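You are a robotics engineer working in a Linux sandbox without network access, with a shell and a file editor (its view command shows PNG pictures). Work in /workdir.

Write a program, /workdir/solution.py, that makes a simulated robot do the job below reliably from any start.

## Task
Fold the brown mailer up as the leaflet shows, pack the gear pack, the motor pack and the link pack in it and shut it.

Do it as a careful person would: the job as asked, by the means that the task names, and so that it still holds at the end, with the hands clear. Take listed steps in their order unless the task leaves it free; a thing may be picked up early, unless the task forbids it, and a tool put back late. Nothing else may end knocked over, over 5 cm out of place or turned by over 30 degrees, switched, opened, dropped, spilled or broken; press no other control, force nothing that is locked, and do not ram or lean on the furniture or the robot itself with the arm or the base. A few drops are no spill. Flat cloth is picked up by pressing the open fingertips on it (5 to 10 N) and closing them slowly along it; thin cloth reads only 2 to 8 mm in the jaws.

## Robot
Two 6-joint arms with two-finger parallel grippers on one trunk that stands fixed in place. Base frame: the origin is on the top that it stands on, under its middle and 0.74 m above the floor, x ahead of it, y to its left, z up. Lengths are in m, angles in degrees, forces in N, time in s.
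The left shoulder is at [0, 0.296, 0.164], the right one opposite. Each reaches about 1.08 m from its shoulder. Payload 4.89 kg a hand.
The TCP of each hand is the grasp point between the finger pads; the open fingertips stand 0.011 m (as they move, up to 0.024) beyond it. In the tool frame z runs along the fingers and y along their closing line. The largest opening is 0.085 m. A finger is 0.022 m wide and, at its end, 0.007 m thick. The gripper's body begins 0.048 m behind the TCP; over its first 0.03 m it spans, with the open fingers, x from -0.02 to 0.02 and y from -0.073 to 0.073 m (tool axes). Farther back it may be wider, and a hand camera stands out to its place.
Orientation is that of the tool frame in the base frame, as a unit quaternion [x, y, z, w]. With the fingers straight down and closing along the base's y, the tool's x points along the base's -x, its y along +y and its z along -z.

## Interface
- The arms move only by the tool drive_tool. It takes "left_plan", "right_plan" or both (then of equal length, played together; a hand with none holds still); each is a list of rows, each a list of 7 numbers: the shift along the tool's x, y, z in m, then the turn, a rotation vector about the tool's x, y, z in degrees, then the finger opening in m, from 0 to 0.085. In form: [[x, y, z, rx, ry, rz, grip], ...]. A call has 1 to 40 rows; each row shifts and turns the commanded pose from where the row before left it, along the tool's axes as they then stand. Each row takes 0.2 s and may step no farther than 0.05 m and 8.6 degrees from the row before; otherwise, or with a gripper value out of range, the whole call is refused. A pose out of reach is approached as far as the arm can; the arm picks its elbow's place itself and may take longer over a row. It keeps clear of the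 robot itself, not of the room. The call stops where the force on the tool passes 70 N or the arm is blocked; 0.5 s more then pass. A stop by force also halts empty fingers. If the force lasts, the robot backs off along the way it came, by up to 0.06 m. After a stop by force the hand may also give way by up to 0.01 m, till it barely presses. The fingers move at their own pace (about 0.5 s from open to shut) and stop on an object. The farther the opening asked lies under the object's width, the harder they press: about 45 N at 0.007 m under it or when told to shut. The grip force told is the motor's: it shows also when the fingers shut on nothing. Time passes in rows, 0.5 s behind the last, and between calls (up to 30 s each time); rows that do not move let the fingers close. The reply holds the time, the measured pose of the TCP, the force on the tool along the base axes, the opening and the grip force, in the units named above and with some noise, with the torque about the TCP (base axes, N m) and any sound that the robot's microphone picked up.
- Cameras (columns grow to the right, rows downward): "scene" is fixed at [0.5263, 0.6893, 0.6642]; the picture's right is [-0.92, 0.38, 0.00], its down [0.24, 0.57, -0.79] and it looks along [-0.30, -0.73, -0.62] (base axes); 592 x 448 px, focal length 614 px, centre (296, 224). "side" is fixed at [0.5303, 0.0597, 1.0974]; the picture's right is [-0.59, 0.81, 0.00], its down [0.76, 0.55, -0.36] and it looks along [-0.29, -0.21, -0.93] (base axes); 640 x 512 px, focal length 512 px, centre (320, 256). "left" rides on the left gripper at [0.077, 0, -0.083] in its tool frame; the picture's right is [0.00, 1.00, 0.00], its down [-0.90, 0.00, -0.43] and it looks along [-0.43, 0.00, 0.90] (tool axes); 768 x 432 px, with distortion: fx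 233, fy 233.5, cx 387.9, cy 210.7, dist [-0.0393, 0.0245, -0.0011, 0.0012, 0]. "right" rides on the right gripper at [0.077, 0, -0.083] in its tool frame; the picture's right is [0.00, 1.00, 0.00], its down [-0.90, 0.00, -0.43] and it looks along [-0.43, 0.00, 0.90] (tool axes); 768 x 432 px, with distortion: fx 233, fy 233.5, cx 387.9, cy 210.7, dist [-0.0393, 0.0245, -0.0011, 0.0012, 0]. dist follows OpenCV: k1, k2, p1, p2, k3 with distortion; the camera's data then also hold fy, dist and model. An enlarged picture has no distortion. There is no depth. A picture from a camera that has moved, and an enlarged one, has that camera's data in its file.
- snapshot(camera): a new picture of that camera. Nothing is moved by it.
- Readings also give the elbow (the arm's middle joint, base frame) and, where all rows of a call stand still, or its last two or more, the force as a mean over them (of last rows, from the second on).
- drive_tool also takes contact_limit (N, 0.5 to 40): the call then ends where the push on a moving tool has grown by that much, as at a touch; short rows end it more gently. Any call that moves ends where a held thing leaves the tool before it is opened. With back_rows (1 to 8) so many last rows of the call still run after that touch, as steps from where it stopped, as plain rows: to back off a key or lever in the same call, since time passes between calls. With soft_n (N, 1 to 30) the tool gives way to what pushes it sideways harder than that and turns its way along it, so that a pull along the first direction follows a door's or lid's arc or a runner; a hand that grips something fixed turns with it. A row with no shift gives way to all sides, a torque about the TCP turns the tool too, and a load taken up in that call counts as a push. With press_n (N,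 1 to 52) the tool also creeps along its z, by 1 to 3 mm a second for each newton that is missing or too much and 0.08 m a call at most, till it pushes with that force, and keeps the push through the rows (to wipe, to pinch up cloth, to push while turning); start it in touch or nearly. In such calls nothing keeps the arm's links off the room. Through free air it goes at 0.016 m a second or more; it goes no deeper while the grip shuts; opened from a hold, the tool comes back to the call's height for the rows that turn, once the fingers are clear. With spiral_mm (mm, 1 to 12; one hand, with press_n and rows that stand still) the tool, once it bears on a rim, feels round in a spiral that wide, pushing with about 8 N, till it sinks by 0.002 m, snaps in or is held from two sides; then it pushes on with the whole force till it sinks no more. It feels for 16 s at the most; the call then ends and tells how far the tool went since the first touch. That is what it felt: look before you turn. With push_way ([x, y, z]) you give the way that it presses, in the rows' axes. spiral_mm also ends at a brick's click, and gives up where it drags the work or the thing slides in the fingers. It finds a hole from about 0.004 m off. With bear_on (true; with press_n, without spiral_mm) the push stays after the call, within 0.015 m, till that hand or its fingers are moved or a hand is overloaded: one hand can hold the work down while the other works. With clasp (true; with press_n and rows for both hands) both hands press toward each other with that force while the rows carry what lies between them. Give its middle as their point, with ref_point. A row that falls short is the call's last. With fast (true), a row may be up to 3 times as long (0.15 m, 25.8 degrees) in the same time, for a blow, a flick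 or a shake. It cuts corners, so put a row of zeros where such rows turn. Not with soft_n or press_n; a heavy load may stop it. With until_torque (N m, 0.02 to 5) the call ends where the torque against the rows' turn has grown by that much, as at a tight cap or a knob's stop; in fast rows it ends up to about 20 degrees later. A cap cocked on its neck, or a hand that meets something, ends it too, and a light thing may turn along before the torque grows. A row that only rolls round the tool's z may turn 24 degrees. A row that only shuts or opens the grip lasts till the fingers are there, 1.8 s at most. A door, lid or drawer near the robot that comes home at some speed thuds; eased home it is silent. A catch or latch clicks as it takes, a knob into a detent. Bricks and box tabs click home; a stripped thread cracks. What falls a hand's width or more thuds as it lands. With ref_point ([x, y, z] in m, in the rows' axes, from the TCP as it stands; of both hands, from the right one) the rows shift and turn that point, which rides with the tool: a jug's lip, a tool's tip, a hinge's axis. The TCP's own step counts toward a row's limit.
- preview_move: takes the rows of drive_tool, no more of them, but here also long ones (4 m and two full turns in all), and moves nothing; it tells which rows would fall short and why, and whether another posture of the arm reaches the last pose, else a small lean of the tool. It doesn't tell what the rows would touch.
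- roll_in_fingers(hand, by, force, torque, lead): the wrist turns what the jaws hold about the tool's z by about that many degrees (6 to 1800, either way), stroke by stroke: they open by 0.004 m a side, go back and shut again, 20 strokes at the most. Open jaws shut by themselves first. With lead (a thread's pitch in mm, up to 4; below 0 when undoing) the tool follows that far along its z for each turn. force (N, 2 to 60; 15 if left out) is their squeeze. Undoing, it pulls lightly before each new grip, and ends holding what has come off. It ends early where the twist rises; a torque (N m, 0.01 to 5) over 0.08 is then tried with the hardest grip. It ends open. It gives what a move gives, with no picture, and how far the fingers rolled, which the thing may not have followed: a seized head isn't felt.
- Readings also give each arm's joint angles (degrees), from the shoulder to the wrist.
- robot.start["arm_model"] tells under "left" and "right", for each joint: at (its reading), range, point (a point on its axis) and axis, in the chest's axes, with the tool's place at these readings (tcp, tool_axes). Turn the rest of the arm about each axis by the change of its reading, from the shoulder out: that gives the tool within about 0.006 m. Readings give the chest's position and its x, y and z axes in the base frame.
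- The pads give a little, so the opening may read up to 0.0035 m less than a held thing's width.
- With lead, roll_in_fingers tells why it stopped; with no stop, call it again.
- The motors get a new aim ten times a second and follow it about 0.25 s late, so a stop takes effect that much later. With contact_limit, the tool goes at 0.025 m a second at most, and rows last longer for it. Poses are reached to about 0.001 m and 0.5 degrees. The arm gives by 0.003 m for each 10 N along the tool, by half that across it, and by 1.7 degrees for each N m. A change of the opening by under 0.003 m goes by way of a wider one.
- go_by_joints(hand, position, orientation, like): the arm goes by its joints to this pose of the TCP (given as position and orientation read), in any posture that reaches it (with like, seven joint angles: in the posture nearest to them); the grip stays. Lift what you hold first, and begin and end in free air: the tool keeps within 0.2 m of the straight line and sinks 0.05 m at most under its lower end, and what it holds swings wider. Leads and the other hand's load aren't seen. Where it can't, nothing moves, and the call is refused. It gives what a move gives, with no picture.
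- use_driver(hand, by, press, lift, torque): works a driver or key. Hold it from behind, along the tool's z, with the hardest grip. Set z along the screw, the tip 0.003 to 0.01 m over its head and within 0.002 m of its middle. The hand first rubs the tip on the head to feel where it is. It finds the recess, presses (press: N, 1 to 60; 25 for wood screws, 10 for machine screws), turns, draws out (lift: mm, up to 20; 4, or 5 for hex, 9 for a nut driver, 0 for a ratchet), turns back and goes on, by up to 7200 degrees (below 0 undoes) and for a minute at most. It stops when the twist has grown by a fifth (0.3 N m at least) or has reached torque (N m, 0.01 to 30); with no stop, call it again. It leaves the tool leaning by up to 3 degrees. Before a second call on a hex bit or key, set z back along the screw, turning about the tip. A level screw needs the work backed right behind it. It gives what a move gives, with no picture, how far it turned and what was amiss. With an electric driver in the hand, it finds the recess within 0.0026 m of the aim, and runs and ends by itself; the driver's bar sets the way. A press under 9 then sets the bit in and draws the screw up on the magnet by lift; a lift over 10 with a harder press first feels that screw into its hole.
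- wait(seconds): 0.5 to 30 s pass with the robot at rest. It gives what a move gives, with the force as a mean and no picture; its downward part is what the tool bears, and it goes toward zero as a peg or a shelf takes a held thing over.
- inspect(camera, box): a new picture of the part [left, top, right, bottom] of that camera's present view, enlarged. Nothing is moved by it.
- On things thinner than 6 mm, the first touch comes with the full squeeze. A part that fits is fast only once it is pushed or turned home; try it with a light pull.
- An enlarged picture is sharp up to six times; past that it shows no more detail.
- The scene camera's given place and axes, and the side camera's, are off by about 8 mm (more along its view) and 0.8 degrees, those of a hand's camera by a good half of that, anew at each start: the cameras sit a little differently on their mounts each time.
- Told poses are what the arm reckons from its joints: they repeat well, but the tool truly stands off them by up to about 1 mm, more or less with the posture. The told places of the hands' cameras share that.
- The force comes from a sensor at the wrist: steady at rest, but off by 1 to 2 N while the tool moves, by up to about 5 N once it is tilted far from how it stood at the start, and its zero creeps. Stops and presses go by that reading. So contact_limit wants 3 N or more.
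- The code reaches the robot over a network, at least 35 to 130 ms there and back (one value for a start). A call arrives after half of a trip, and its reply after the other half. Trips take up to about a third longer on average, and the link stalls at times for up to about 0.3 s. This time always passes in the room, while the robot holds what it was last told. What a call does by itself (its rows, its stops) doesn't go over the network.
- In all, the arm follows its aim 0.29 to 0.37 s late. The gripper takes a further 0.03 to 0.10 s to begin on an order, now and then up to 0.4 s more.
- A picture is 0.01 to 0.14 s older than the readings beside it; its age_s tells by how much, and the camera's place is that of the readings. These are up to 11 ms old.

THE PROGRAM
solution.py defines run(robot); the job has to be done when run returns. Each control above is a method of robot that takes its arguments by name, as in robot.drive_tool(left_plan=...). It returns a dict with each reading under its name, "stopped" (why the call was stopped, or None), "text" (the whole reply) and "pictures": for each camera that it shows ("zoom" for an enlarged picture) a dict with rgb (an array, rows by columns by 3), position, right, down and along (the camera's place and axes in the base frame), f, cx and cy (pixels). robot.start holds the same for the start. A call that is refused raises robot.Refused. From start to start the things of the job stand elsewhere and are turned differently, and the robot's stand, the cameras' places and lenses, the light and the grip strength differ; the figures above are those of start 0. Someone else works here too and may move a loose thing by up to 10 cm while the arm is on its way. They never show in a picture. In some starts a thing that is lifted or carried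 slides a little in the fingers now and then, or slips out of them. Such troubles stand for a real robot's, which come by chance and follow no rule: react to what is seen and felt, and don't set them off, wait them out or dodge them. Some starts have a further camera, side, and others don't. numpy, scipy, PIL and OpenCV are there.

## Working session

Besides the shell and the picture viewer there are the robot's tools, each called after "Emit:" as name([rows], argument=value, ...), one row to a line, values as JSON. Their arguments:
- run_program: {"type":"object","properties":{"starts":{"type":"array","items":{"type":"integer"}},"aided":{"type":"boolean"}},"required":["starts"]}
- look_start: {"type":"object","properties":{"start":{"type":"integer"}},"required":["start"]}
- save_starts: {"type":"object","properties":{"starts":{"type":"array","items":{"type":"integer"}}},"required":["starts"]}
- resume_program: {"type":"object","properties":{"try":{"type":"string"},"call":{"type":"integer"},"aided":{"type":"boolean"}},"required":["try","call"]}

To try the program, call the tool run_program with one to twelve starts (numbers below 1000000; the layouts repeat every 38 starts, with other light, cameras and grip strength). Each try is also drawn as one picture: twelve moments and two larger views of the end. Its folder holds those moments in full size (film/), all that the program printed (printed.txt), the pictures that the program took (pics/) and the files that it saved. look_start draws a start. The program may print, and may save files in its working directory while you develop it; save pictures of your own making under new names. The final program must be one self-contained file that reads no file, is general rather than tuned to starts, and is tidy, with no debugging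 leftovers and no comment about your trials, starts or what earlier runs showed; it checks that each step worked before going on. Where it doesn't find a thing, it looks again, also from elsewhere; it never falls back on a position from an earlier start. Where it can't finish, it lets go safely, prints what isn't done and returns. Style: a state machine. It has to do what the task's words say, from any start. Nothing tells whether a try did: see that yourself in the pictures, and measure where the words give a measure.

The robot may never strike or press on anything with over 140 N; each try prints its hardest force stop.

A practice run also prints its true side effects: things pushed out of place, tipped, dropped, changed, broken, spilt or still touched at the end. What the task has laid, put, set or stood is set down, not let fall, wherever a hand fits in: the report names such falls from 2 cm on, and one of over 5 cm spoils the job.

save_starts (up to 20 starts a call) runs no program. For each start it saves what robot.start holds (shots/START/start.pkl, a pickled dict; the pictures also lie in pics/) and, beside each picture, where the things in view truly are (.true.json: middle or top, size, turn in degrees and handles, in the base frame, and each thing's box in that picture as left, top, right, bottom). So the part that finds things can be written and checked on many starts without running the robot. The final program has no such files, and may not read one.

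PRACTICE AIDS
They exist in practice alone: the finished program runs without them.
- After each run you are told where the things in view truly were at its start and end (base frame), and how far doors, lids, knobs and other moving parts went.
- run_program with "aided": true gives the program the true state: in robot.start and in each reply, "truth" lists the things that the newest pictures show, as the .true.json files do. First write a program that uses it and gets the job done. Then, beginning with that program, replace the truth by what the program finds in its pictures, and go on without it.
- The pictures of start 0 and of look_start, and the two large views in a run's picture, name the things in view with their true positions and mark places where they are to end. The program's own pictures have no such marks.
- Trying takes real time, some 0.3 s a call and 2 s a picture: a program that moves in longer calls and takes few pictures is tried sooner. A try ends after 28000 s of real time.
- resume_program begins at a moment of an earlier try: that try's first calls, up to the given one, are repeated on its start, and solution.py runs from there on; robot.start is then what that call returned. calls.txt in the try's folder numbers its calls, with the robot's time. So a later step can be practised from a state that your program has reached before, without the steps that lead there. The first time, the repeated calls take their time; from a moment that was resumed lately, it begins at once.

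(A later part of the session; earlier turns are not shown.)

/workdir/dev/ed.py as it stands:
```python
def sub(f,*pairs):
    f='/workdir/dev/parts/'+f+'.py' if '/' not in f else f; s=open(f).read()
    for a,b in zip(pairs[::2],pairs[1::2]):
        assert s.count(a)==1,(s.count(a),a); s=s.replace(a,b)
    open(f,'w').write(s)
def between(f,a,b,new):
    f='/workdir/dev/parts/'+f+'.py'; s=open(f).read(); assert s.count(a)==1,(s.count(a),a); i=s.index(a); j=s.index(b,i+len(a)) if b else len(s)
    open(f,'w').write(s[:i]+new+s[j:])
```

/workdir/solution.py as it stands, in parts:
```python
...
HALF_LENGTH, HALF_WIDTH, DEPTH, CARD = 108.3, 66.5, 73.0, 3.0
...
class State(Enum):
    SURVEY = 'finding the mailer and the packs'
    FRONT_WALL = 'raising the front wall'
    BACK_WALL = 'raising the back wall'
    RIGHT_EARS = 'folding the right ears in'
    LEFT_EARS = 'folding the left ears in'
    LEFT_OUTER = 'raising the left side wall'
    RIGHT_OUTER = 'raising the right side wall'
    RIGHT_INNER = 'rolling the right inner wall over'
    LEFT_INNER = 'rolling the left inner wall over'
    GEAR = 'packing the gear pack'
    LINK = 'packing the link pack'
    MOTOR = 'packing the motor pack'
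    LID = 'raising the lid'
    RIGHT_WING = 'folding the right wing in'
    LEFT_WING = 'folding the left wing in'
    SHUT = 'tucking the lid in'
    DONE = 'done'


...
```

```bash
cd /workdir && cat dev/parts/f_packs.py; grep -n -i "stop\|left the\|thud" runs/048_start338/calls.txt runs/048_start304/calls.txt | head; cat runs/048_start304/printed.txt
```

```text
# ---------------------------------------------------------------- the packs

class Grasp(namedtuple('Grasp', 'hand camera lean width')):
    """A hold on a pack, with `camera` and `lean` in the pack's frame. With no width it is a touch on its top."""

    @property
    def tilt(self):
        return np.linalg.norm(self.lean)

    def pose(self, place):
        height = (2 if self.width else 16) + 11 * sin(self.tilt)
        return place.pose(height * Z, self.camera, self.width, self.lean[:2])

    def hover(self, place):
        pose = self.pose(place)
        return shifted(pose, 35 * Z - 60 * pose.R[:, 2])._replace(grip=85)

    def fingers(self, place):
        """The points on the table that the open fingers reach out to."""
        return place.to_base([along * self.camera + finger * (self.width / 2 + 20) * np.cross(Z, self.camera)
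                              for along in (-14, 14) for finger in SIGNS])

    def body(self, place):
        """Points round the hand and its camera."""
        pose = self.pose(place)
        return np.vstack([*gripper_shape(pose), pose.p + pose.R @ (100, 0, -96)])

    def key(self, name):
        return name, self.hand, *self.lean, *self.camera

    @property
    def fits_in(self):
        """Whether the hand can go into the mailer with this hold."""
        return self.tilt <= 20 and self.camera[0] != 0


class Clearance:
    """How far points on the table are from the nearest of some solids."""

    def __init__(self, solids):
        free = np.ones((600, 600), np.uint8)
        for solid in solids:
            cv2.fillConvexPoly(free, cv2.convexHull(self.cells(solid)), 0)
        self.gap = 3 * cv2.distanceTransform(free, cv2.DIST_L2, 5).clip(0, 600)

    @staticmethod
    def cells(points):
        return np.clip(points[:, :2] / 3 + 300.5, 0, 599).astype(np.int32)

    def __call__(self, points):
        return self.gap[tuple(self.cells(points).T[::-1])].min()


class Packer:
    """Picks packs up and sets them down, on the table or in the mailer."""

    CARRY_HEIGHT = 135
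    # Where the packs lie along the mailer: side by side, clear of the lid's wings.
    BERTHS = {'gear': 52, 'link': -56, 'motor': -3.5}

    def __init__(self, rig, eyes):
        self.rig, self.eyes = rig, eyes
        self.held, self.failed = None, set()
        self.resting = {hand: arm.links(arm.inverse(rest_pose(hand))) for hand, arm in rig.arms.items()}

    def reaches(self, grasp, place):
        arm, hover, joints = self.rig.arms[grasp.hand], grasp.hover(place), None
        for pose in (grasp.pose(place), hover, shifted(hover, max(self.CARRY_HEIGHT - hover.p[2], 0) * Z)):
            joints = arm.inverse(pose, joints)
            if arm.room(joints, min(pose.grip + 20, 85)) < arm.ROOM:
                return False
            links = arm.links(joints)
            if links[8][0][2] < 40 or min(segment_gap(a, b) for a in links[2:]
                                          for b in self.resting[other(grasp.hand)]) < arm.ROOM + 12:
                return False
        return True

    def neighbours(self, name):
        return [place.to_base(block(PACKS[pack])) for pack, place in self.eyes.packs.items() if place and pack != name]

    def panels(self, height):
        """The panels of the mailer that stand higher than this."""
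        return [self.eyes.box.to_base(panel) for panel in mailer_shape(self.eyes.angles) if max(panel[:, 2]) > height]

    def grasps(self, name, place):
        """The holds that reach a pack, the more upright ones and those of the nearer hand first."""
        length, width, _ = PACKS[name]
        holds = [Grasp(hand, sign * way, sign * tilt * way, across) for way, across in ((X, width), (Y, length))
                 for hand, sign, tilt in product(HANDS, SIGNS, range(-60, 61, 10)) if across < 75]
        holds.sort(key=lambda hold: abs(hold.lean @ hold.camera + 2) + 45 * (hold.width > width)
                   + 25 * (FLANK[hold.hand] * place.origin[1] < 0))
        free = Clearance(self.neighbours(name))
        return self.feasible(name, place, [hold for hold in holds if free(hold.fingers(place)) > 0])

    def feasible(self, name, place, holds):
        free = Clearance(self.panels(25))
        return (hold for hold in holds
                if hold.key(name) not in self.failed and free(hold.body(place)) > 0 and self.reaches(hold, place))

    def on_table(self, points):
        return np.all(np.abs(points[:, :2]) < (min(self.eyes.edge, 460) - 15, 480))

    def parking(self, name, solids):
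        """A hold on a pack, and a place for it on the table that is clear of the solids; or None."""
        place, free, corners = self.eyes.packs[name], Clearance(solids + self.neighbours(name)), block(PACKS[name])
        spots = [Frame(x, y, yaw) for x, y, _ in grid((150, 430), (-450, 451), 25) for yaw in range(0, 360, 45)]
        spots = [spot for spot in spots if free(spot.to_base(corners)) > 24 and self.on_table(spot.to_base(corners))]
        spots.sort(key=lambda spot: np.linalg.norm(spot.origin - place.origin) / 3
                   - min(self.from_feet(spot), 330) - min(free(spot.to_base(corners)), 50))
        for grasp in self.grasps(name, place):
            near = [spot for spot in spots if FLANK[grasp.hand] * spot.origin[1] > 0]
            far = [spot for spot in spots if FLANK[grasp.hand] * spot.origin[1] < 0]
            for spot in [spot for spot in near[:60] + far[:60] if free(grasp.fingers(spot)) > 6]:
                if self.reaches(grasp, spot):
                    return grasp, spot
        return None

    def from_feet(self, place):
        return min(np.linalg.norm((place.origin - arm.points[0])[:2]) for arm in self.rig.arms.values())

    def dragging(self, name):
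        """For a pack that no hold reaches: a touch on it, and a place out in the open to draw it to."""
        place, corners = self.eyes.packs[name], block(PACKS[name])
        free = Clearance(self.neighbours(name) + self.panels(0))
        ways = [rot(Z, angle) @ X for angle in range(0, 360, 30)]
        touches = [Grasp(hand, rot(Z, angle) @ way, tilt * way, 0)
                   for tilt, angle, way, hand in product((20, 35, 50), (90, -90, 180), ways, HANDS)]
        touches = list(self.feasible(name, place, touches))
        spots = [Frame(*(place.origin + 90 * way)[:2], place.yaw) for way in ways
                 if min(free(place.to_base(corners) + length * way) for length in (30, 60, 90)) > 6]
        for spot in sorted(spots, key=lambda spot: -self.from_feet(spot) - spot.origin[0] / 3)[:4]:
            for touch in touches:
                if self.on_table(spot.to_base(corners / 2)) and self.reaches(touch, spot):
                    return touch, spot
        self.failed.clear()
        raise Trouble(f'there is no way to move the {name} pack')

    def approach(self, name, grasp):
        """Look at a pack from close by; False if it no longer lies where it was."""
        rig, eyes, before = self.rig, self.eyes, self.eyes.packs[name]
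        rig.make_way(grasp.hand)
        self.failed.add(grasp.key(name))
        rig.travel({grasp.hand: grasp.hover(before)}, self.CARRY_HEIGHT)
        place = eyes.packs[name] = find_pack(eyes.look(grasp.hand), name, eyes.table())
        return bool(place) and np.linalg.norm(place.origin - before.origin) < 12 and abs(self.align(name, before)) < 10

    def align(self, name, before):
        """Give a pack's frame the heading that is nearer to an earlier one; how far it has turned since."""
        place = self.eyes.packs[name]
        turn = wrap(place.yaw - before.yaw, 180)
        self.eyes.packs[name] = Frame(*place.origin[:2], before.yaw + turn)
        return turn

    def pick(self, name, grasp):
        rig, hand, place = self.rig, grasp.hand, self.eyes.packs[name]
        pose = grasp.pose(place)._replace(grip=min(grasp.width + 20, 85))
        self.eyes.packs[name] = None
        rig.move(hand, blend(pose, grasp.hover(place), 0.3)._replace(grip=pose.grip), speed=150)
        blocked = rig.move(hand, pose, speed=25, contact_limit=8)
        if not blocked:
            rig.move(hand, pose._replace(grip=grasp.width - 7), rest=1)
        if blocked or abs(rig.pose(hand).grip - grasp.width + 1) > 3.5:
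            rig.move(hand, rig.aim[hand]._replace(grip=pose.grip), grasp.hover(place)._replace(grip=pose.grip))
            raise Trouble(f'the fingers did not close on the {name} pack')
        self.held = grasp, place
        self.failed.clear()
        rig.loaded.add(hand)
        rig.move(hand, shifted(rig.aim[hand], 12 * Z), grasp.hover(place)._replace(grip=rig.aim[hand].grip))

    def draw(self, hand, pose, stroke):
        """Feel down toward a pose for a pack's top, and draw the pack along with the fingertips."""
        if self.rig.move(hand, shifted(pose, -8 * Z), speed=10, contact_limit=4):
            self.rig.press(hand, 8, stroke)

    def drag(self, name, touch, spot):
        rig, hand, pose = self.rig, touch.hand, touch.pose(self.eyes.packs[name])
        rig.move(hand, shifted(pose, 10 * Z), rest=1)
        self.draw(hand, pose, touch.pose(spot).p - pose.p)
        rig.move(hand, shifted(rig.aim[hand], 15 * Z), touch.hover(spot))

    def stray(self):
        """A point on a pack that lies where a wing or the tuck flap comes down, and the way off that wall."""
        for cells, (way, limit) in product(self.eyes.contents.values(), ((X, 91), (-X, 91), (Y, 56))):
            over = cells[cells @ way < -limit]
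            if len(over) > 3:
                return cells[np.linalg.norm(cells - over[len(over) // 2], axis=1) < 55].mean(axis=0), way
        return None

    def nudge(self, hand, point, way):
        x, y = np.clip(point[:2], (-75, -42), (75, 42))
        pose = self.eyes.box.pose((x, y, point[2]), -Y, 0, (np.copysign(12, x) - 0.36 * x, 0))
        self.rig.travel({hand: shifted(pose, 65 * Z)}, self.CARRY_HEIGHT)
        self.draw(hand, pose, self.eyes.box.R @ way * 18)
        self.rig.move(hand, shifted(self.rig.aim[hand], 90 * Z))

    def set_down(self, pose, clear, leeway=18):
        """Lower the pack till it touches or reaches the pose, and open the fingers by `clear` on each side."""
        rig, grasp = self.rig, self.held[0]
        hand, pose = grasp.hand, pose._replace(grip=rig.aim[grasp.hand].grip)
        rig.move(hand, shifted(pose, (leeway + 8) * Z), speed=70)
        if rig.pose(hand).grip < grasp.width - 4.5:
            raise Trouble('the pack has slipped out of the fingers')
        rig.move(hand, pose, speed=15, contact_limit=4)
        if rig.pose(hand).p[2] > pose.p[2] + 7:
            # A pack that has swung in the fingers touches early; in a lighter grip it turns till it lies flat.
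            rig.move(hand, pose._replace(grip=grasp.width - 3), speed=15, contact_limit=12)
        if rig.pose(hand).p[2] > pose.p[2] + leeway:
            raise Trouble('something is in the way of the pack')
        rig.loaded.clear()
        self.held = None
        rig.move(hand, shifted(rig.aim[hand], 0.5 * Z)._replace(grip=min(grasp.width + 2 * clear, 85)), rest=1)

    def put(self, spot):
        rig, grasp = self.rig, self.held[0]
        hand, hover = grasp.hand, grasp.hover(spot)
        rig.travel({hand: hover._replace(grip=rig.aim[hand].grip)}, self.CARRY_HEIGHT)
        self.set_down(shifted(grasp.pose(spot), -2 * Z), 7)
        rig.move(hand, shifted(rig.aim[hand], 12 * Z), hover._replace(grip=rig.aim[hand].grip))

    def berth(self, name):
        """Where along the mailer a pack goes, and whether on top of others: only if no place is free."""
        length, width, _ = PACKS[name]
        taken = np.vstack(list(self.eyes.contents.values()))
        places = [self.BERTHS[name] + shift for shift in sorted(range(-120, 121, 2), key=abs)]
        places = [x for x in places if abs(x) + width / 2 < 85]
        under = np.array([np.all(np.abs(taken[:, :2] - (x, 5)) < (width / 2 + 1, length / 2), axis=1).sum()
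                          for x in places])
        return (places[np.argmax(under < 5)], False) if under.min() < 5 else (places[np.argmax(under)], True)

    def stow(self, x, on_top):
        """Lay the pack across the mailer.

        Near a side wall the hand leans inward to clear that. In the middle there is no room for
        the fingers between the packs, so they stop just over the neighbours.
        """
        rig, box, grasp = self.rig, self.eyes.box, self.held[0]
        hand, side = grasp.hand, np.sign(x) * (abs(x) > 30)
        berth = Frame(*box.to_base((x, 5, 0))[:2], box.yaw - 90 * grasp.camera[0])
        pose = shifted(grasp.pose(berth), (CARD - 2 if side else CARD + 15) * Z)
        pose = box.swung(pose, (x - side * grasp.width / 2, 0, CARD), -14 * side, Y)
        rig.travel({hand: shifted(pose, 95 * Z)._replace(grip=rig.aim[hand].grip)}, self.CARRY_HEIGHT)
        self.set_down(pose, 4, 38 if on_top else 18)
        rig.move(hand, shifted(rig.aim[hand], 110 * Z))


Trouble with raising the right side wall: the holding hand does not bear on the card
The mailer is folded, packed and shut.
```

```bash
cd /workdir && cat dev/parts/c_model.py dev/parts/c_sight.py
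```

```text
# ---------------------------------------------------------------- the things

HALF_LENGTH, HALF_WIDTH, DEPTH, CARD = 108.3, 66.5, 73.0, 3.0
LID_LENGTH = 129.0
STRIP, LATCHED = ('outer', 'ridge', 'inner'), 90
PACKS = {'gear': vec(90, 55, 16), 'link': vec(70, 48, 16), 'motor': vec(80, 44, 17)}

Panel = namedtuple('Panel', 'parent hinge axis outline')
Bend = namedtuple('Bend', 'crease expected least', defaults=[-180])


def blank():
    """The panels of the flat blank, each after the one that it hangs on."""
    def mirrored(half):
        return half + [(-x, y) for x, y in reversed(half)]

    def strip(side, half):
        return [(side * x, y) for y, x in mirrored([(y, x) for x, y in half])]

    panels = {'floor': (None, (0, 0), X, mirrored([(108.3, -66.5), (108.3, 66.5)]))}
    for end in SIGNS:
        panels['wall', end] = 'floor', (0, end * 66.5), end * X, mirrored([(105, end * 66.5), (105, end * 139.5)])
    panels['lid'] = ('wall', 1), (0, 139.5), X, mirrored([(97, 139.5), (97, 268.5)])
    panels['tuck'] = 'lid', (0, 268.5), X, mirrored([(92, 268.5), (92, 318), (87, 330), (75, 335)])
    for side in SIGNS:
        axis = -side * Y
        for end in SIGNS:
            panels['ear', side, end] = ('wall', end), (side * 105, 0), axis, [
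                (side * x, end * y) for x, y in ((105, 69.5), (167, 69.5), (167, 122), (142, 135), (105, 138))]
        panels['outer', side] = 'floor', (side * 108.3, 0), axis, strip(side, [(108.3, 67.5), (181.3, 67.5)])
        panels['ridge', side] = ('outer', side), (side * 181.3, 0), axis, strip(side, [(181.3, 63.4), (188, 63.4)])
        panels['inner', side] = ('ridge', side), (side * 188, 0), axis, strip(
            side, [(188, 63.2), (259, 60.5), (259, 47), (261.5, 46), (261.5, 24.5), (259, 23.5)])
        panels['wing', side] = 'lid', (side * 97, 0), axis, [
            (side * x, y) for x, y in ((97, 141.5), (110, 144), (123, 151), (140, 166.6), (160.5, 196),
                                       (160.5, 239.5), (97, 262))]
    return {name: Panel(parent, vec(*hinge, CARD / 2), axis, np.c_[outline, np.full(len(outline), CARD / 2)])
            for name, (parent, hinge, axis, outline) in panels.items()}


PANELS = blank()


def unfold(angles):
    """The turn and shift that take each panel from the flat blank to its place at these angles."""
    places = {None: (np.eye(3), np.zeros(3))}
    turns = Rotation.from_rotvec([panel.axis * angles.get(name, 0) for name, panel in PANELS.items()], degrees=True)
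    for (name, panel), turn in zip(PANELS.items(), turns.as_matrix()):
        R, t = places[panel.parent]
        places[name] = R @ turn, t + R @ (panel.hinge - turn @ panel.hinge)
    return [places[name] for name in PANELS]


def mailer_shape(angles):
    """The corners of each panel in the mailer's frame."""
    return [panel.outline @ R.T + t for panel, (R, t) in zip(PANELS.values(), unfold(angles))]


def block(size):
    """The corners of a block that stands over the origin."""
    return np.array(list(product((-0.5, 0.5), (-0.5, 0.5), (0, 1)))) * size


def rim_points(spacing=5):
    """Points along the rims of the flat blank: their panel's number, their place and the rim's way."""
    rims = [(number, a + (b - a) * share, unit(b - a))
            for number, panel in enumerate(PANELS.values())
            for a, b in zip(panel.outline, np.roll(panel.outline, 1, axis=0))
            for share in np.linspace(0, 1, int(np.linalg.norm(b - a) / spacing) + 2)[1:-1]]
    return tuple(map(np.array, zip(*rims)))


# ---------------------------------------------------------------- sight

def grid(xs, ys, spacing, height=0):
    x, y = np.meshgrid(np.arange(*xs, spacing), np.arange(*ys, spacing))
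    return np.c_[x.ravel(), y.ravel(), np.full(x.size, height)].astype(float)


class Camera:
    """What has been learnt of a camera: the table's colour in it and the error of its mount."""

    def __init__(self):
        self.white, self.mount = None, np.zeros(6)


class View:
    """One picture. Its colours are log ratios: `warm` is nil on the table, `rosy` on table and card."""

    def __init__(self, picture, camera, hand=None):
        self.camera = camera
        self.position = np.array(picture['position']) * 1000
        self.axes = np.array([picture[key] for key in ('right', 'down', 'along')])
        self.focal = vec(picture['f'], picture.get('fy') or picture['f'])
        self.centre = vec(picture['cx'], picture['cy']) - 0.5
        self.dist = np.zeros(5) if picture.get('dist') is None else picture['dist']
        rgb = cv2.GaussianBlur(np.asarray(picture['rgb'], np.float32), (0, 0), 0.7)
        self.size = rgb.shape[:2]
        if camera.white is None:
            seen = self.sample(rgb, grid((100, 350), (-460, 460), 10))
            grey = seen[(seen.min(axis=1) > 40) & (seen.min(axis=1) > 0.75 * seen.max(axis=1))]
            camera.white = np.median(grey / grey.mean(axis=1)[:, None], axis=0) if len(grey) else np.ones(3)
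        red, green, blue = np.moveaxis(np.log(rgb / camera.white.astype(np.float32) + 4), 2, 0)
        self.warm, self.rosy = red - blue, 0.59 * red + 0.41 * blue - green
        self.lit = red > np.log(62)
        self.hidden = (red < np.log(50)) & (np.abs(self.warm) < 0.3) & (self.rosy < 0.15)
        self.hidden = cv2.morphologyEx(self.hidden.astype(np.uint8), cv2.MORPH_OPEN, np.ones((5, 5))) > 0
        if hand is not None:
            self.hidden |= self.paint(gripper_shape(hand)) > 0

    def project(self, points):
        """Columns and rows of points in the base frame."""
        mount = self.camera.mount
        seen = ((points - self.position) @ self.axes.T - mount[:3]) @ cv2.Rodrigues(np.radians(mount[3:]))[0]
        x, y = (seen[:, :2] / np.maximum(seen[:, 2:], 1)).T
        r2 = np.minimum(x * x + y * y, 5)
        k1, k2, p1, p2, k3 = self.dist
        swell = 1 + r2 * (k1 + r2 * (k2 + r2 * k3)) + 2 * np.clip(p1 * y + p2 * x, -0.1, 0.1)
        return np.c_[x * swell + p2 * r2, y * swell + p1 * r2] * self.focal + self.centre

    def sample(self, image, points):
        """The values of an image at points in the base frame; zero out of view."""
        column, row = np.rint(self.project(points)).astype(int).T
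        inside = (row >= 0) & (row < self.size[0]) & (column >= 0) & (column < self.size[1])
        return (image[row * inside, column * inside].T * inside).T

    def paint(self, solids):
        """The pixels that these convex solids cover."""
        canvas = np.zeros(self.size, np.uint8)
        corners = np.rint(8 * np.clip(self.project(np.vstack(solids)), -3000, 3000)).astype(np.int32)
        for part in np.split(corners, np.cumsum([len(solid) for solid in solids[:-1]], dtype=int)):
            cv2.fillConvexPoly(canvas, cv2.convexHull(part), 1, shift=3)
        return canvas

    def votes(self, thing):
        """For each pixel: 1 where a thing shows, -1 where it does not and 0 where it could be hidden."""
        if thing == 'mailer':
            shows = (self.warm > 0.3) & (np.abs(self.rosy) < 0.11)
        elif thing == 'gear':
            shows = filled((self.warm < -0.3) & (self.rosy > -0.03 - 0.12 * self.warm ** 2) & (self.rosy < 0.11))
        else:
            weight = np.clip(self.rosy - 0.2, 0, 0.2) * ~self.hidden
            pink = cv2.GaussianBlur((self.rosy - 0.625 * self.warm) * weight, (0, 0), 5) > 0
            hue = {'link': pink, 'motor': ~pink, 'either': True}[thing]
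            shows = filled((self.rosy > 0.11) & self.lit & ~self.hidden & hue)
        return np.where(self.hidden, 0, np.where(shows, 1, -1)).astype(np.int8)


def filled(mask):
    """The larger patches of a mask with their hollows filled: a pack's colour runs round a white label."""
    whole = np.zeros(mask.shape, np.uint8)
    for patch in cv2.findContours(mask.astype(np.uint8), cv2.RETR_EXTERNAL, cv2.CHAIN_APPROX_SIMPLE)[0]:
        if cv2.contourArea(patch) > 40:
            cv2.fillConvexPoly(whole, cv2.convexHull(patch), 1)
    return whole > 0


def gripper_shape(pose):
    """Solids round the fingers and the palm, a little too large."""
    half, reach = pose.grip / 2, finger_reach(pose.grip)
    tip = [(17, half - 6, reach + 7), (17, half + 14, reach + 7),
           (19, half - 6, reach - 42), (19, half + 24, reach - 38)]
    link = [(22, half - 6, reach - 42), (22, half + 36, reach - 42), (24, 80, -70), (24, 4, -72)]
    palm = [(24, 0, -56), (24, 34, -56), (24, 34, -75), (24, 0, -75)]
    return [np.array([(flank * x, finger * y, z) for x, y, z in part for flank in SIGNS]) @ pose.R.T + pose.p
            for part in (tip, link, palm) for finger in SIGNS]


def agreement(polls, frame, shape):
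    """The sum of the votes under a shape's outline, over pairs of a view and its votes."""
    solids = [frame.to_base(solid) for solid in shape]
    return sum(cv2.sumElems(view.paint(solids).view(np.int8) * votes)[0] for view, votes in polls)


def climb(polls, frame, shape, steps, radius):
    """Shift and turn a shape, by ever smaller steps, to where it agrees best with the votes."""
    place = vec(*frame.origin[:2], frame.yaw)
    best = agreement(polls, frame, shape)
    for step in steps:
        moved = True
        while moved:
            moved = False
            for way, sign in product(np.diag((step, step, np.degrees(step / radius))), SIGNS):
                score = agreement(polls, Frame(*place + sign * way), shape)
                if score > best:
                    best, place, moved = score, place + sign * way, True
    return Frame(*place), best


class OutlineFit:
    """Fits the mailer's place, the angles of its creases and the cameras' mounts to its outline."""

    NUMBER, POINT, WAY = rim_points()

    def __init__(self, views, frame, angles, slack, cameras=()):
        self.views, self.angles, self.creases, self.cameras = views, dict(angles), list(slack), cameras
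        self.start = np.concatenate([(*frame.origin[:2], frame.yaw), [angles.get(name, 0) for name in slack],
                                     *[camera.mount for camera in cameras]])
        self.spread = np.concatenate([(20, 20, 10), list(slack.values()), *[(6, 6, 6, 1, 1, 1)] * len(cameras)])
        values = self.start.copy()
        for reach in (9, 6, 4, 3, 3):
            self._adopt(values)
            matches = [self._match(view, reach) for view in views]
            miss = self._miss(matches, values)
            slopes = np.column_stack([(self._miss(matches, values + 0.05 * way) - miss) / 0.05
                                      for way in np.eye(len(values))])
            step = np.zeros(len(values))
            for _ in range(8):
                weights = 0.2 / (1 + ((miss + slopes @ step) / (reach / 5)) ** 2)
                step = np.linalg.solve(slopes.T * weights @ slopes + np.diag(self.spread ** -2.0),
                                       (self.start - values) / self.spread ** 2 - slopes.T * weights @ miss)
            values += step
        self.share = np.sum(np.abs(self._miss(matches, values)) < 1.5) / max(sum(match[-1] for match in matches), 1)

    def _adopt(self, values):
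        self.frame = Frame(*values[:3])
        self.angles.update(zip(self.creases, values[3:]))
        for camera, mount in zip(self.cameras, values[3 + len(self.creases):].reshape(-1, 6)):
            camera.mount = mount.copy()
        self.turns, shifts = (np.array(part)[self.NUMBER] for part in zip(*unfold(self.angles)))
        self.points = self.frame.to_base(np.einsum('nij,nj->ni', self.turns, self.POINT) + shifts)

    def _match(self, view, reach):
        """Look across each rim that should stand against the background for the place where the card ends."""
        faces = self.turns[:, :, 2] @ self.frame.R.T
        skin = faces * CARD / 2 * np.sign(np.sum(faces * (view.position - self.points), axis=1))[:, None]
        at = view.project(self.points + skin)
        way = view.project(self.points + skin + np.einsum('nij,nj->ni', self.turns, self.WAY) @ self.frame.R.T) - at
        out = way[:, ::-1] * (1, -1) / (np.linalg.norm(way, axis=1)[:, None] + 1e-9)

        def across(image, offsets, beyond):
            where = at[:, None] + out[:, None] * np.reshape(offsets, (-1, 1))
            return map_coordinates(image.astype(np.float32), where.T[::-1], order=1, cval=beyond).T

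        covered = across(view.paint([self.frame.to_base(solid) for solid in mailer_shape(self.angles)]),
                         (-6, -3.5, 3.5, 6), 0) @ (1, 1, -1, -1)
        out *= np.sign(covered)[:, None]
        offsets = np.arange(-reach - 1.5, reach + 1.6, 0.5)
        due = (np.abs(covered) > 1.9) & (across(view.hidden, offsets, 1).max(axis=1) < 0.5)
        profile = across(np.clip(view.warm, 0, 0.55), offsets, 0)
        drop = profile[:, :-6] - profile[:, 6:]
        peak = np.argmax(drop, axis=1)
        found = due & (drop.max(axis=1) > 0.17) & (peak > 0) & (peak < drop.shape[1] - 1)
        hump = np.clip(drop - 0.7 * drop.max(axis=1)[:, None], 0, None)
        hump *= np.abs(np.arange(drop.shape[1]) - peak[:, None]) < 5
        edge = at + out * (hump @ offsets[3:-3] / (hump.sum(axis=1) + 1e-9))[:, None]
        return found, skin[found], edge[found], out[found], due.sum()

    def _miss(self, matches, values):
        self._adopt(values)
        return np.concatenate([np.sum((view.project(self.points[found] + skin) - edge) * out, axis=1)
                               for view, (found, skin, edge, out, _) in zip(self.views, matches)])


def find_mailer(views, angles, near=None):
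    """The mailer's rough place: sought from `near`, or else all over the table."""
    polls, shape = [(view, view.votes('mailer')) for view in views], mailer_shape(angles)
    if near is None:
        cells = grid((-50, 520), (-500, 500), 10, CARD)
        cells = cells[sum(view.sample(votes, cells) for view, votes in polls) > 0]
        if len(cells) < 100:
            raise Trouble('the mailer is not in sight')
        middle = np.mean([panel.mean(axis=0) for panel in shape], axis=0)
        near = max((Frame(*(cells.mean(axis=0) - rot(Z, yaw) @ middle)[:2], yaw) for yaw in range(-180, 180, 10)),
                   key=lambda frame: agreement(polls, frame, shape))
    return climb(polls, near, shape, (16, 8, 4, 2), 200)[0]


def find_angles(views, frame, expected, former):
    """The angles, after some creases were moved from `former`: those expected, unless others agree clearly better."""
    polls = [(view, view.votes('mailer')) for view in views]

    def best(angles, changes):
        def score(change):
            doubt = max((100 + abs(angle - angles[crease]) for crease, angle in change.items()), default=0)
            return agreement(polls, frame, mailer_shape(angles | change)) - doubt

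        return angles | max([{}, *changes], key=score)

    found = best(expected, [former])
    for crease, was in former.items():
        low, high = sorted((was, expected[crease]))
        found = best(found, [{crease: angle} for angle in np.arange(low - 20, high + 16, 4)
                             if abs(angle - found[crease]) > 17])
    return found


def find_pack(views, name, cells):
    """A pack's place on one of the cells, or None."""
    size = PACKS[name]
    polls, shape = [(view, view.votes(name)) for view in views], [block(size)]
    tally = np.array([view.sample(votes, cells + size[2] * Z) for view, votes in polls])
    cells = cells[2 * (tally > 0).sum(axis=0) > (tally < 0).sum(axis=0)]
    if len(cells) < 12:
        return None
    close = np.linalg.norm(cells[:, None] - cells, axis=2) < 50
    x, y, _ = cells[close[np.argmax(close.sum(axis=1))]].mean(axis=0)
    frame = max((Frame(x, y, yaw) for yaw in range(0, 180, 10)), key=lambda frame: agreement(polls, frame, shape))
    frame = climb(polls, frame, shape, (6, 3, 1.5, 0.6), 35)[0]
    for view, votes in polls:
        if agreement([(view, votes)], frame, shape) > 0.4 * view.paint([frame.to_base(shape[0])]).sum() > 60:
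            return frame
    return None


def find_table_edge(views):
    """How far ahead the table ends; infinite where no edge shows."""
    xs, steps = np.arange(300, 580, 2), []
    cells = grid((300, 580), (-480, 480), 2)
    for view in views:
        clear = view.sample(~view.hidden & (np.abs(view.warm) < 0.25), cells).reshape(-1, len(xs))
        warm = view.sample(view.warm, cells).reshape(-1, len(xs))
        steps.append(np.ma.array(warm[:, 6:] - warm[:, :-6], mask=~(clear[:, 6:] & clear[:, :-6])))
    step = np.convolve(np.ma.median(np.ma.vstack(steps), axis=0).filled(0), np.ones(5) / 5, 'same')
    return xs[np.argmax(step) + 3] if step.max() > 0.04 else np.inf


class Eyes:
    """Takes the pictures and keeps what they showed: the mailer's place and angles, the packs, the table."""

    # Where the left hand looks from: x, y, z and the bearing of its camera. The right hand mirrors it.
    SURVEY = ((430, 230, 280, 5), (300, 190, 250, 90), (330, 190, 220, 180))
    SEARCH = ((330, 330, 260, 180), (220, 130, 240, 135), (370, 480, 250, 150), (430, 230, 280, 5))
    CELL = 3

    def __init__(self, rig):
        self.rig, self.cameras = rig, defaultdict(Camera)
        self.views, self.box, self.edge = [], None, np.inf
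        self.angles, self.packs, self.contents = dict.fromkeys(PANELS, 0), {}, {}

    def look(self, *names):
        return [View(self.rig.robot.snapshot(camera=name)['pictures'][name], self.cameras[name],
                     self.rig.pose(name) if name in HANDS else None) for name in names]

    def look_from(self, x, y, z, camera, hands=HANDS, middle=0):
        """Take pictures from either side of a middle line; where that lies aside, only the farther hand follows it."""
        goals = {hand: ROOM.pose((x, flank * (y + min(flank * middle, 0)), z), rot(Z, flank * camera) @ X, 85)
                 for hand, flank in FLANK.items() if hand in hands}
        across = [hand for hand in hands if FLANK[hand] * self.rig.aim[hand].p[1] < -120]
        for group in filter(None, (across, hands)):
            self.rig.travel({hand: goals[hand] for hand in group}, max(z, *[self.rig.aim[hand].p[2] for hand in group]))
        return self.look(*hands)

    def survey(self):
        """Find everything. The flat blank, seen from several sides, also tells how the cameras sit."""
        self.rig.drive({hand: [self.rig.overhead(hand, self.rig.aim[hand], 330)] for hand in HANDS}, speed=200)
        self.views = views = [view for place in self.SURVEY for view in self.look_from(*place)]
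        cameras = [self.cameras[hand] for hand in HANDS]
        fit = OutlineFit(views, find_mailer(views, self.angles), self.angles, {}, cameras)
        if fit.share < 0.8:
            self.cameras.clear()
            raise Trouble('the pictures do not agree on where the mailer lies')
        self.box, self.edge = fit.frame, find_table_edge(views)
        self.packs = {name: find_pack(views, name, self.table()) for name in PACKS}

    def table(self):
        """The cells of the table, but for those between the mailer's walls."""
        cells = grid((-80, min(self.edge, 520)), (-660, 660), 5)
        if self.angles['wall', 1] < 45:
            return cells
        return cells[np.any(np.abs(self.box.to_local(cells)[:, :2]) > (HALF_LENGTH, HALF_WIDTH), axis=1)]

    def watch(self, *bends, hands=HANDS):
        """Look at the mailer from above, after these bends have been made."""
        expected = self.angles | {bend.crease: bend.expected for bend in bends}
        x, y, _ = self.box.origin
        lid_stands = 60 < expected['wall', 1] + expected['lid'] < 150
        place = (x + 45, 215, 290) if lid_stands else (max(x, 315) - 30, 180, 220)
        self.views = self.look_from(*place, 90, hands, np.clip(y, -60, 60))
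        fit = self._fit(self.box, expected)
        if fit.share < 0.25:
            fit = self._fit(find_mailer(self.views, expected), expected)
        former = {bend.crease: self.angles[bend.crease] for bend in bends}
        angles = find_angles(self.views, fit.frame, fit.angles, former)
        if angles != fit.angles:
            fit = self._fit(fit.frame, angles)
        if fit.share < 0.45:
            raise Trouble('the mailer does not look as it should')
        self.box, self.angles = fit.frame, fit.angles

    def confirm(self, hand):
        """Make sure that nobody has moved the mailer since the last look."""
        self.views = self.look(hand)
        if not self._fit(self.box, self.angles).frame.near(self.box, 7, 3):
            raise Trouble('the mailer has been moved')

    def _fit(self, frame, angles):
        """The better of two fits: one from where the mailer was, one from where it seems to be."""
        slack = {name: 6 for name, angle in angles.items()
                 if name != 'floor' and not (name[0] in STRIP and angle in (0, LATCHED))}
        fit, rough = OutlineFit(self.views, frame, angles, slack), find_mailer(self.views, angles, frame)
        if rough.near(fit.frame, 6, 3):
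            return fit
        return max(fit, OutlineFit(self.views, rough, angles, slack), key=lambda fit: fit.share)

    def search(self, name):
        """Find a pack on the table, from one place after another."""
        fixed = [camera for camera in self.rig.robot.start['pictures'] if camera not in HANDS]
        rounds = chain((self.look_from(*place) for place in self.SEARCH), map(self.look, fixed))
        for view in chain.from_iterable(rounds):
            self.packs[name] = find_pack([view], name, self.table())
            if self.packs[name]:
                return
        raise Trouble(f'the {name} pack is not in sight')

    def look_in(self, hand):
        """Look straight down into the mailer, and keep the cells of its floor on which packs show.

        In the shade of the walls, red and pink cannot be told apart.
        """
        self.rig.make_way(hand)
        self.rig.travel({hand: self.box.pose((0, 55, 150), -Y, 85)}, 160)
        view, cells = self.look(hand)[0], grid((-99, 100), (-63, 64), self.CELL, CARD + 16)
        self.contents = {kind: cells[view.sample(view.votes(kind), self.box.to_base(cells)) > 0]
                         for kind in ('gear', 'either')}

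    def filling(self, name):
        """How much of the mailer's floor shows a pack's colour, in units of that pack's top."""
        return len(self.contents[name if name == 'gear' else 'either']) * self.CELL ** 2 / PACKS[name][:2].prod()
```

View /workdir/runs/048_start304/film.png

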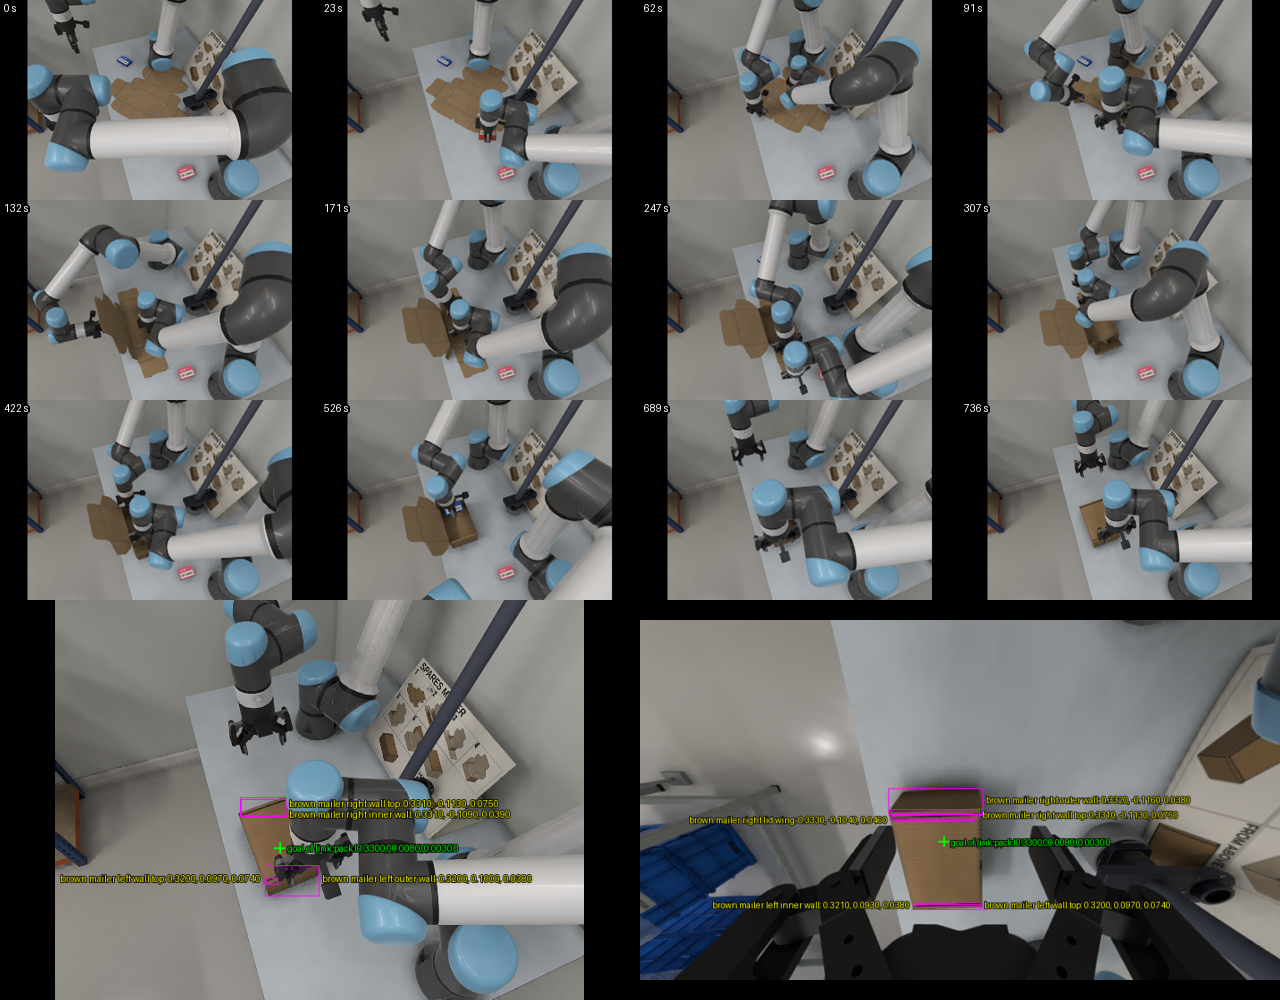

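```bash
cd /workdir; cat dev/lj.py | head -60; grep -n "BERTH\|State.GEAR\|State.LINK\|State.MOTOR" -r dev/parts_v1 dev/final_035.py | head
```

```text
"""local job: lj.py start [from-state|-] [until-state] ; states cached in /tmp/js"""
import sys,os,pickle; sys.path.insert(0,'/workdir/dev')
from loc import *
start=int(sys.argv[1]); a=sys.argv[2] if len(sys.argv)>2 else '-'; b=sys.argv[3] if len(sys.argv)>3 else None
os.makedirs('/tmp/js',exist_ok=True)
s=Sim(start,edge=float(os.environ.get('EDGE',.364 if start==33 else .7 if start==16 else .464))); memo=None
if a!='-': s.load(f'/tmp/js/{start}_{a}.sim'); memo=pickle.load(open(f'/tmp/js/{start}_{a}.memo','rb'))
spy=Spy(s); spy.after=s.report
seen={a}
def on_state(m):
    if m['state'] not in seen: seen.add(m['state']); s.save(f"/tmp/js/{start}_{m['state']}.sim"); pickle.dump(m,open(f"/tmp/js/{start}_{m['state']}.memo",'wb'))
if os.environ.get('FILM'): s.film_dt=float(os.environ['FILM']); s.view=eval(os.environ.get('VIEW','(35,30)'))
try: dev_run(s,memo,b,on_state,spy,save=False)
finally: s.sheet()
dev/final_035.py:1346:    BERTHS = {'gear': 52, 'link': -56, 'motor': -3.5}
dev/final_035.py:1508:        places = [self.BERTHS[name] + shift for shift in sorted(range(-120, 121, 2), key=abs)]
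dev/final_035.py:1590:            State.LEFT_INNER: (partial(self.inner_wall, -1), strip_rolled(-1), State.GEAR),
dev/final_035.py:1591:            State.GEAR: (partial(self.pack, 'gear'), [], State.LINK),
dev/final_035.py:1592:            State.LINK: (partial(self.pack, 'link'), [], State.MOTOR),
dev/final_035.py:1593:            State.MOTOR: (partial(self.pack, 'motor'), [], State.LID),
```

```bash
cd /workdir && PYTHONPATH=dev python3 - <<'E'
from ed import *
sub('f_packs', "BERTHS = {'gear': 52, 'link': -56, 'motor': -3.5}", "BERTHS = {'gear': 52, 'motor': -58, 'link': -5.5}")
sub('f_packs', "CARD - 2 if side else CARD + 15", "CARD - 2 if side else CARD + 16")
sub('g_job', """    LINK = 'packing the link pack'
    MOTOR = 'packing the motor pack'
""", """    MOTOR = 'packing the motor pack'
    LINK = 'packing the link pack'
""")
sub('g_job', """[], State.LINK),
            State.LINK: (partial(self.pack, 'link'), [], State.MOTOR),
            State.MOTOR: (partial(self.pack, 'motor'), [], State.LID),
""", """[], State.MOTOR),
            State.MOTOR: (partial(self.pack, 'motor'), [], State.LINK),
            State.LINK: (partial(self.pack, 'link'), [], State.LID),
""")
E
dev/build; diff solution.py dev/final_047.py; python3 -c "
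for l in (22,33,16,1,30,36,29,28,3,10,11,31): print(l, 418+l, (418+l)%38)"
```

```text
1953 solution.py
1521c1521
<     BERTHS = {'gear': 52, 'motor': -58, 'link': -5.5}
---
>     BERTHS = {'gear': 52, 'link': -56, 'motor': -3.5}
1701c1701
<         pose = shifted(grasp.pose(berth), (CARD - 2 if side else CARD + 16) * Z)
---
>         pose = shifted(grasp.pose(berth), (CARD - 2 if side else CARD + 15) * Z)
1721d1720
<     MOTOR = 'packing the motor pack'
1722a1722
>     MOTOR = 'packing the motor pack'
1769,1771c1769,1771
<             State.GEAR: (partial(self.pack, 'gear'), [], State.MOTOR),
<             State.MOTOR: (partial(self.pack, 'motor'), [], State.LINK),
<             State.LINK: (partial(self.pack, 'link'), [], State.LID),
---
>             State.GEAR: (partial(self.pack, 'gear'), [], State.LINK),
>             State.LINK: (partial(self.pack, 'link'), [], State.MOTOR),
>             State.MOTOR: (partial(self.pack, 'motor'), [], State.LID),
22 440 22
33 451 33
16 434 16
1 419 1
30 448 30
36 454 36
29 447 29
28 446 28
3 421 3
10 428 10
11 429 11
31 449 31
```

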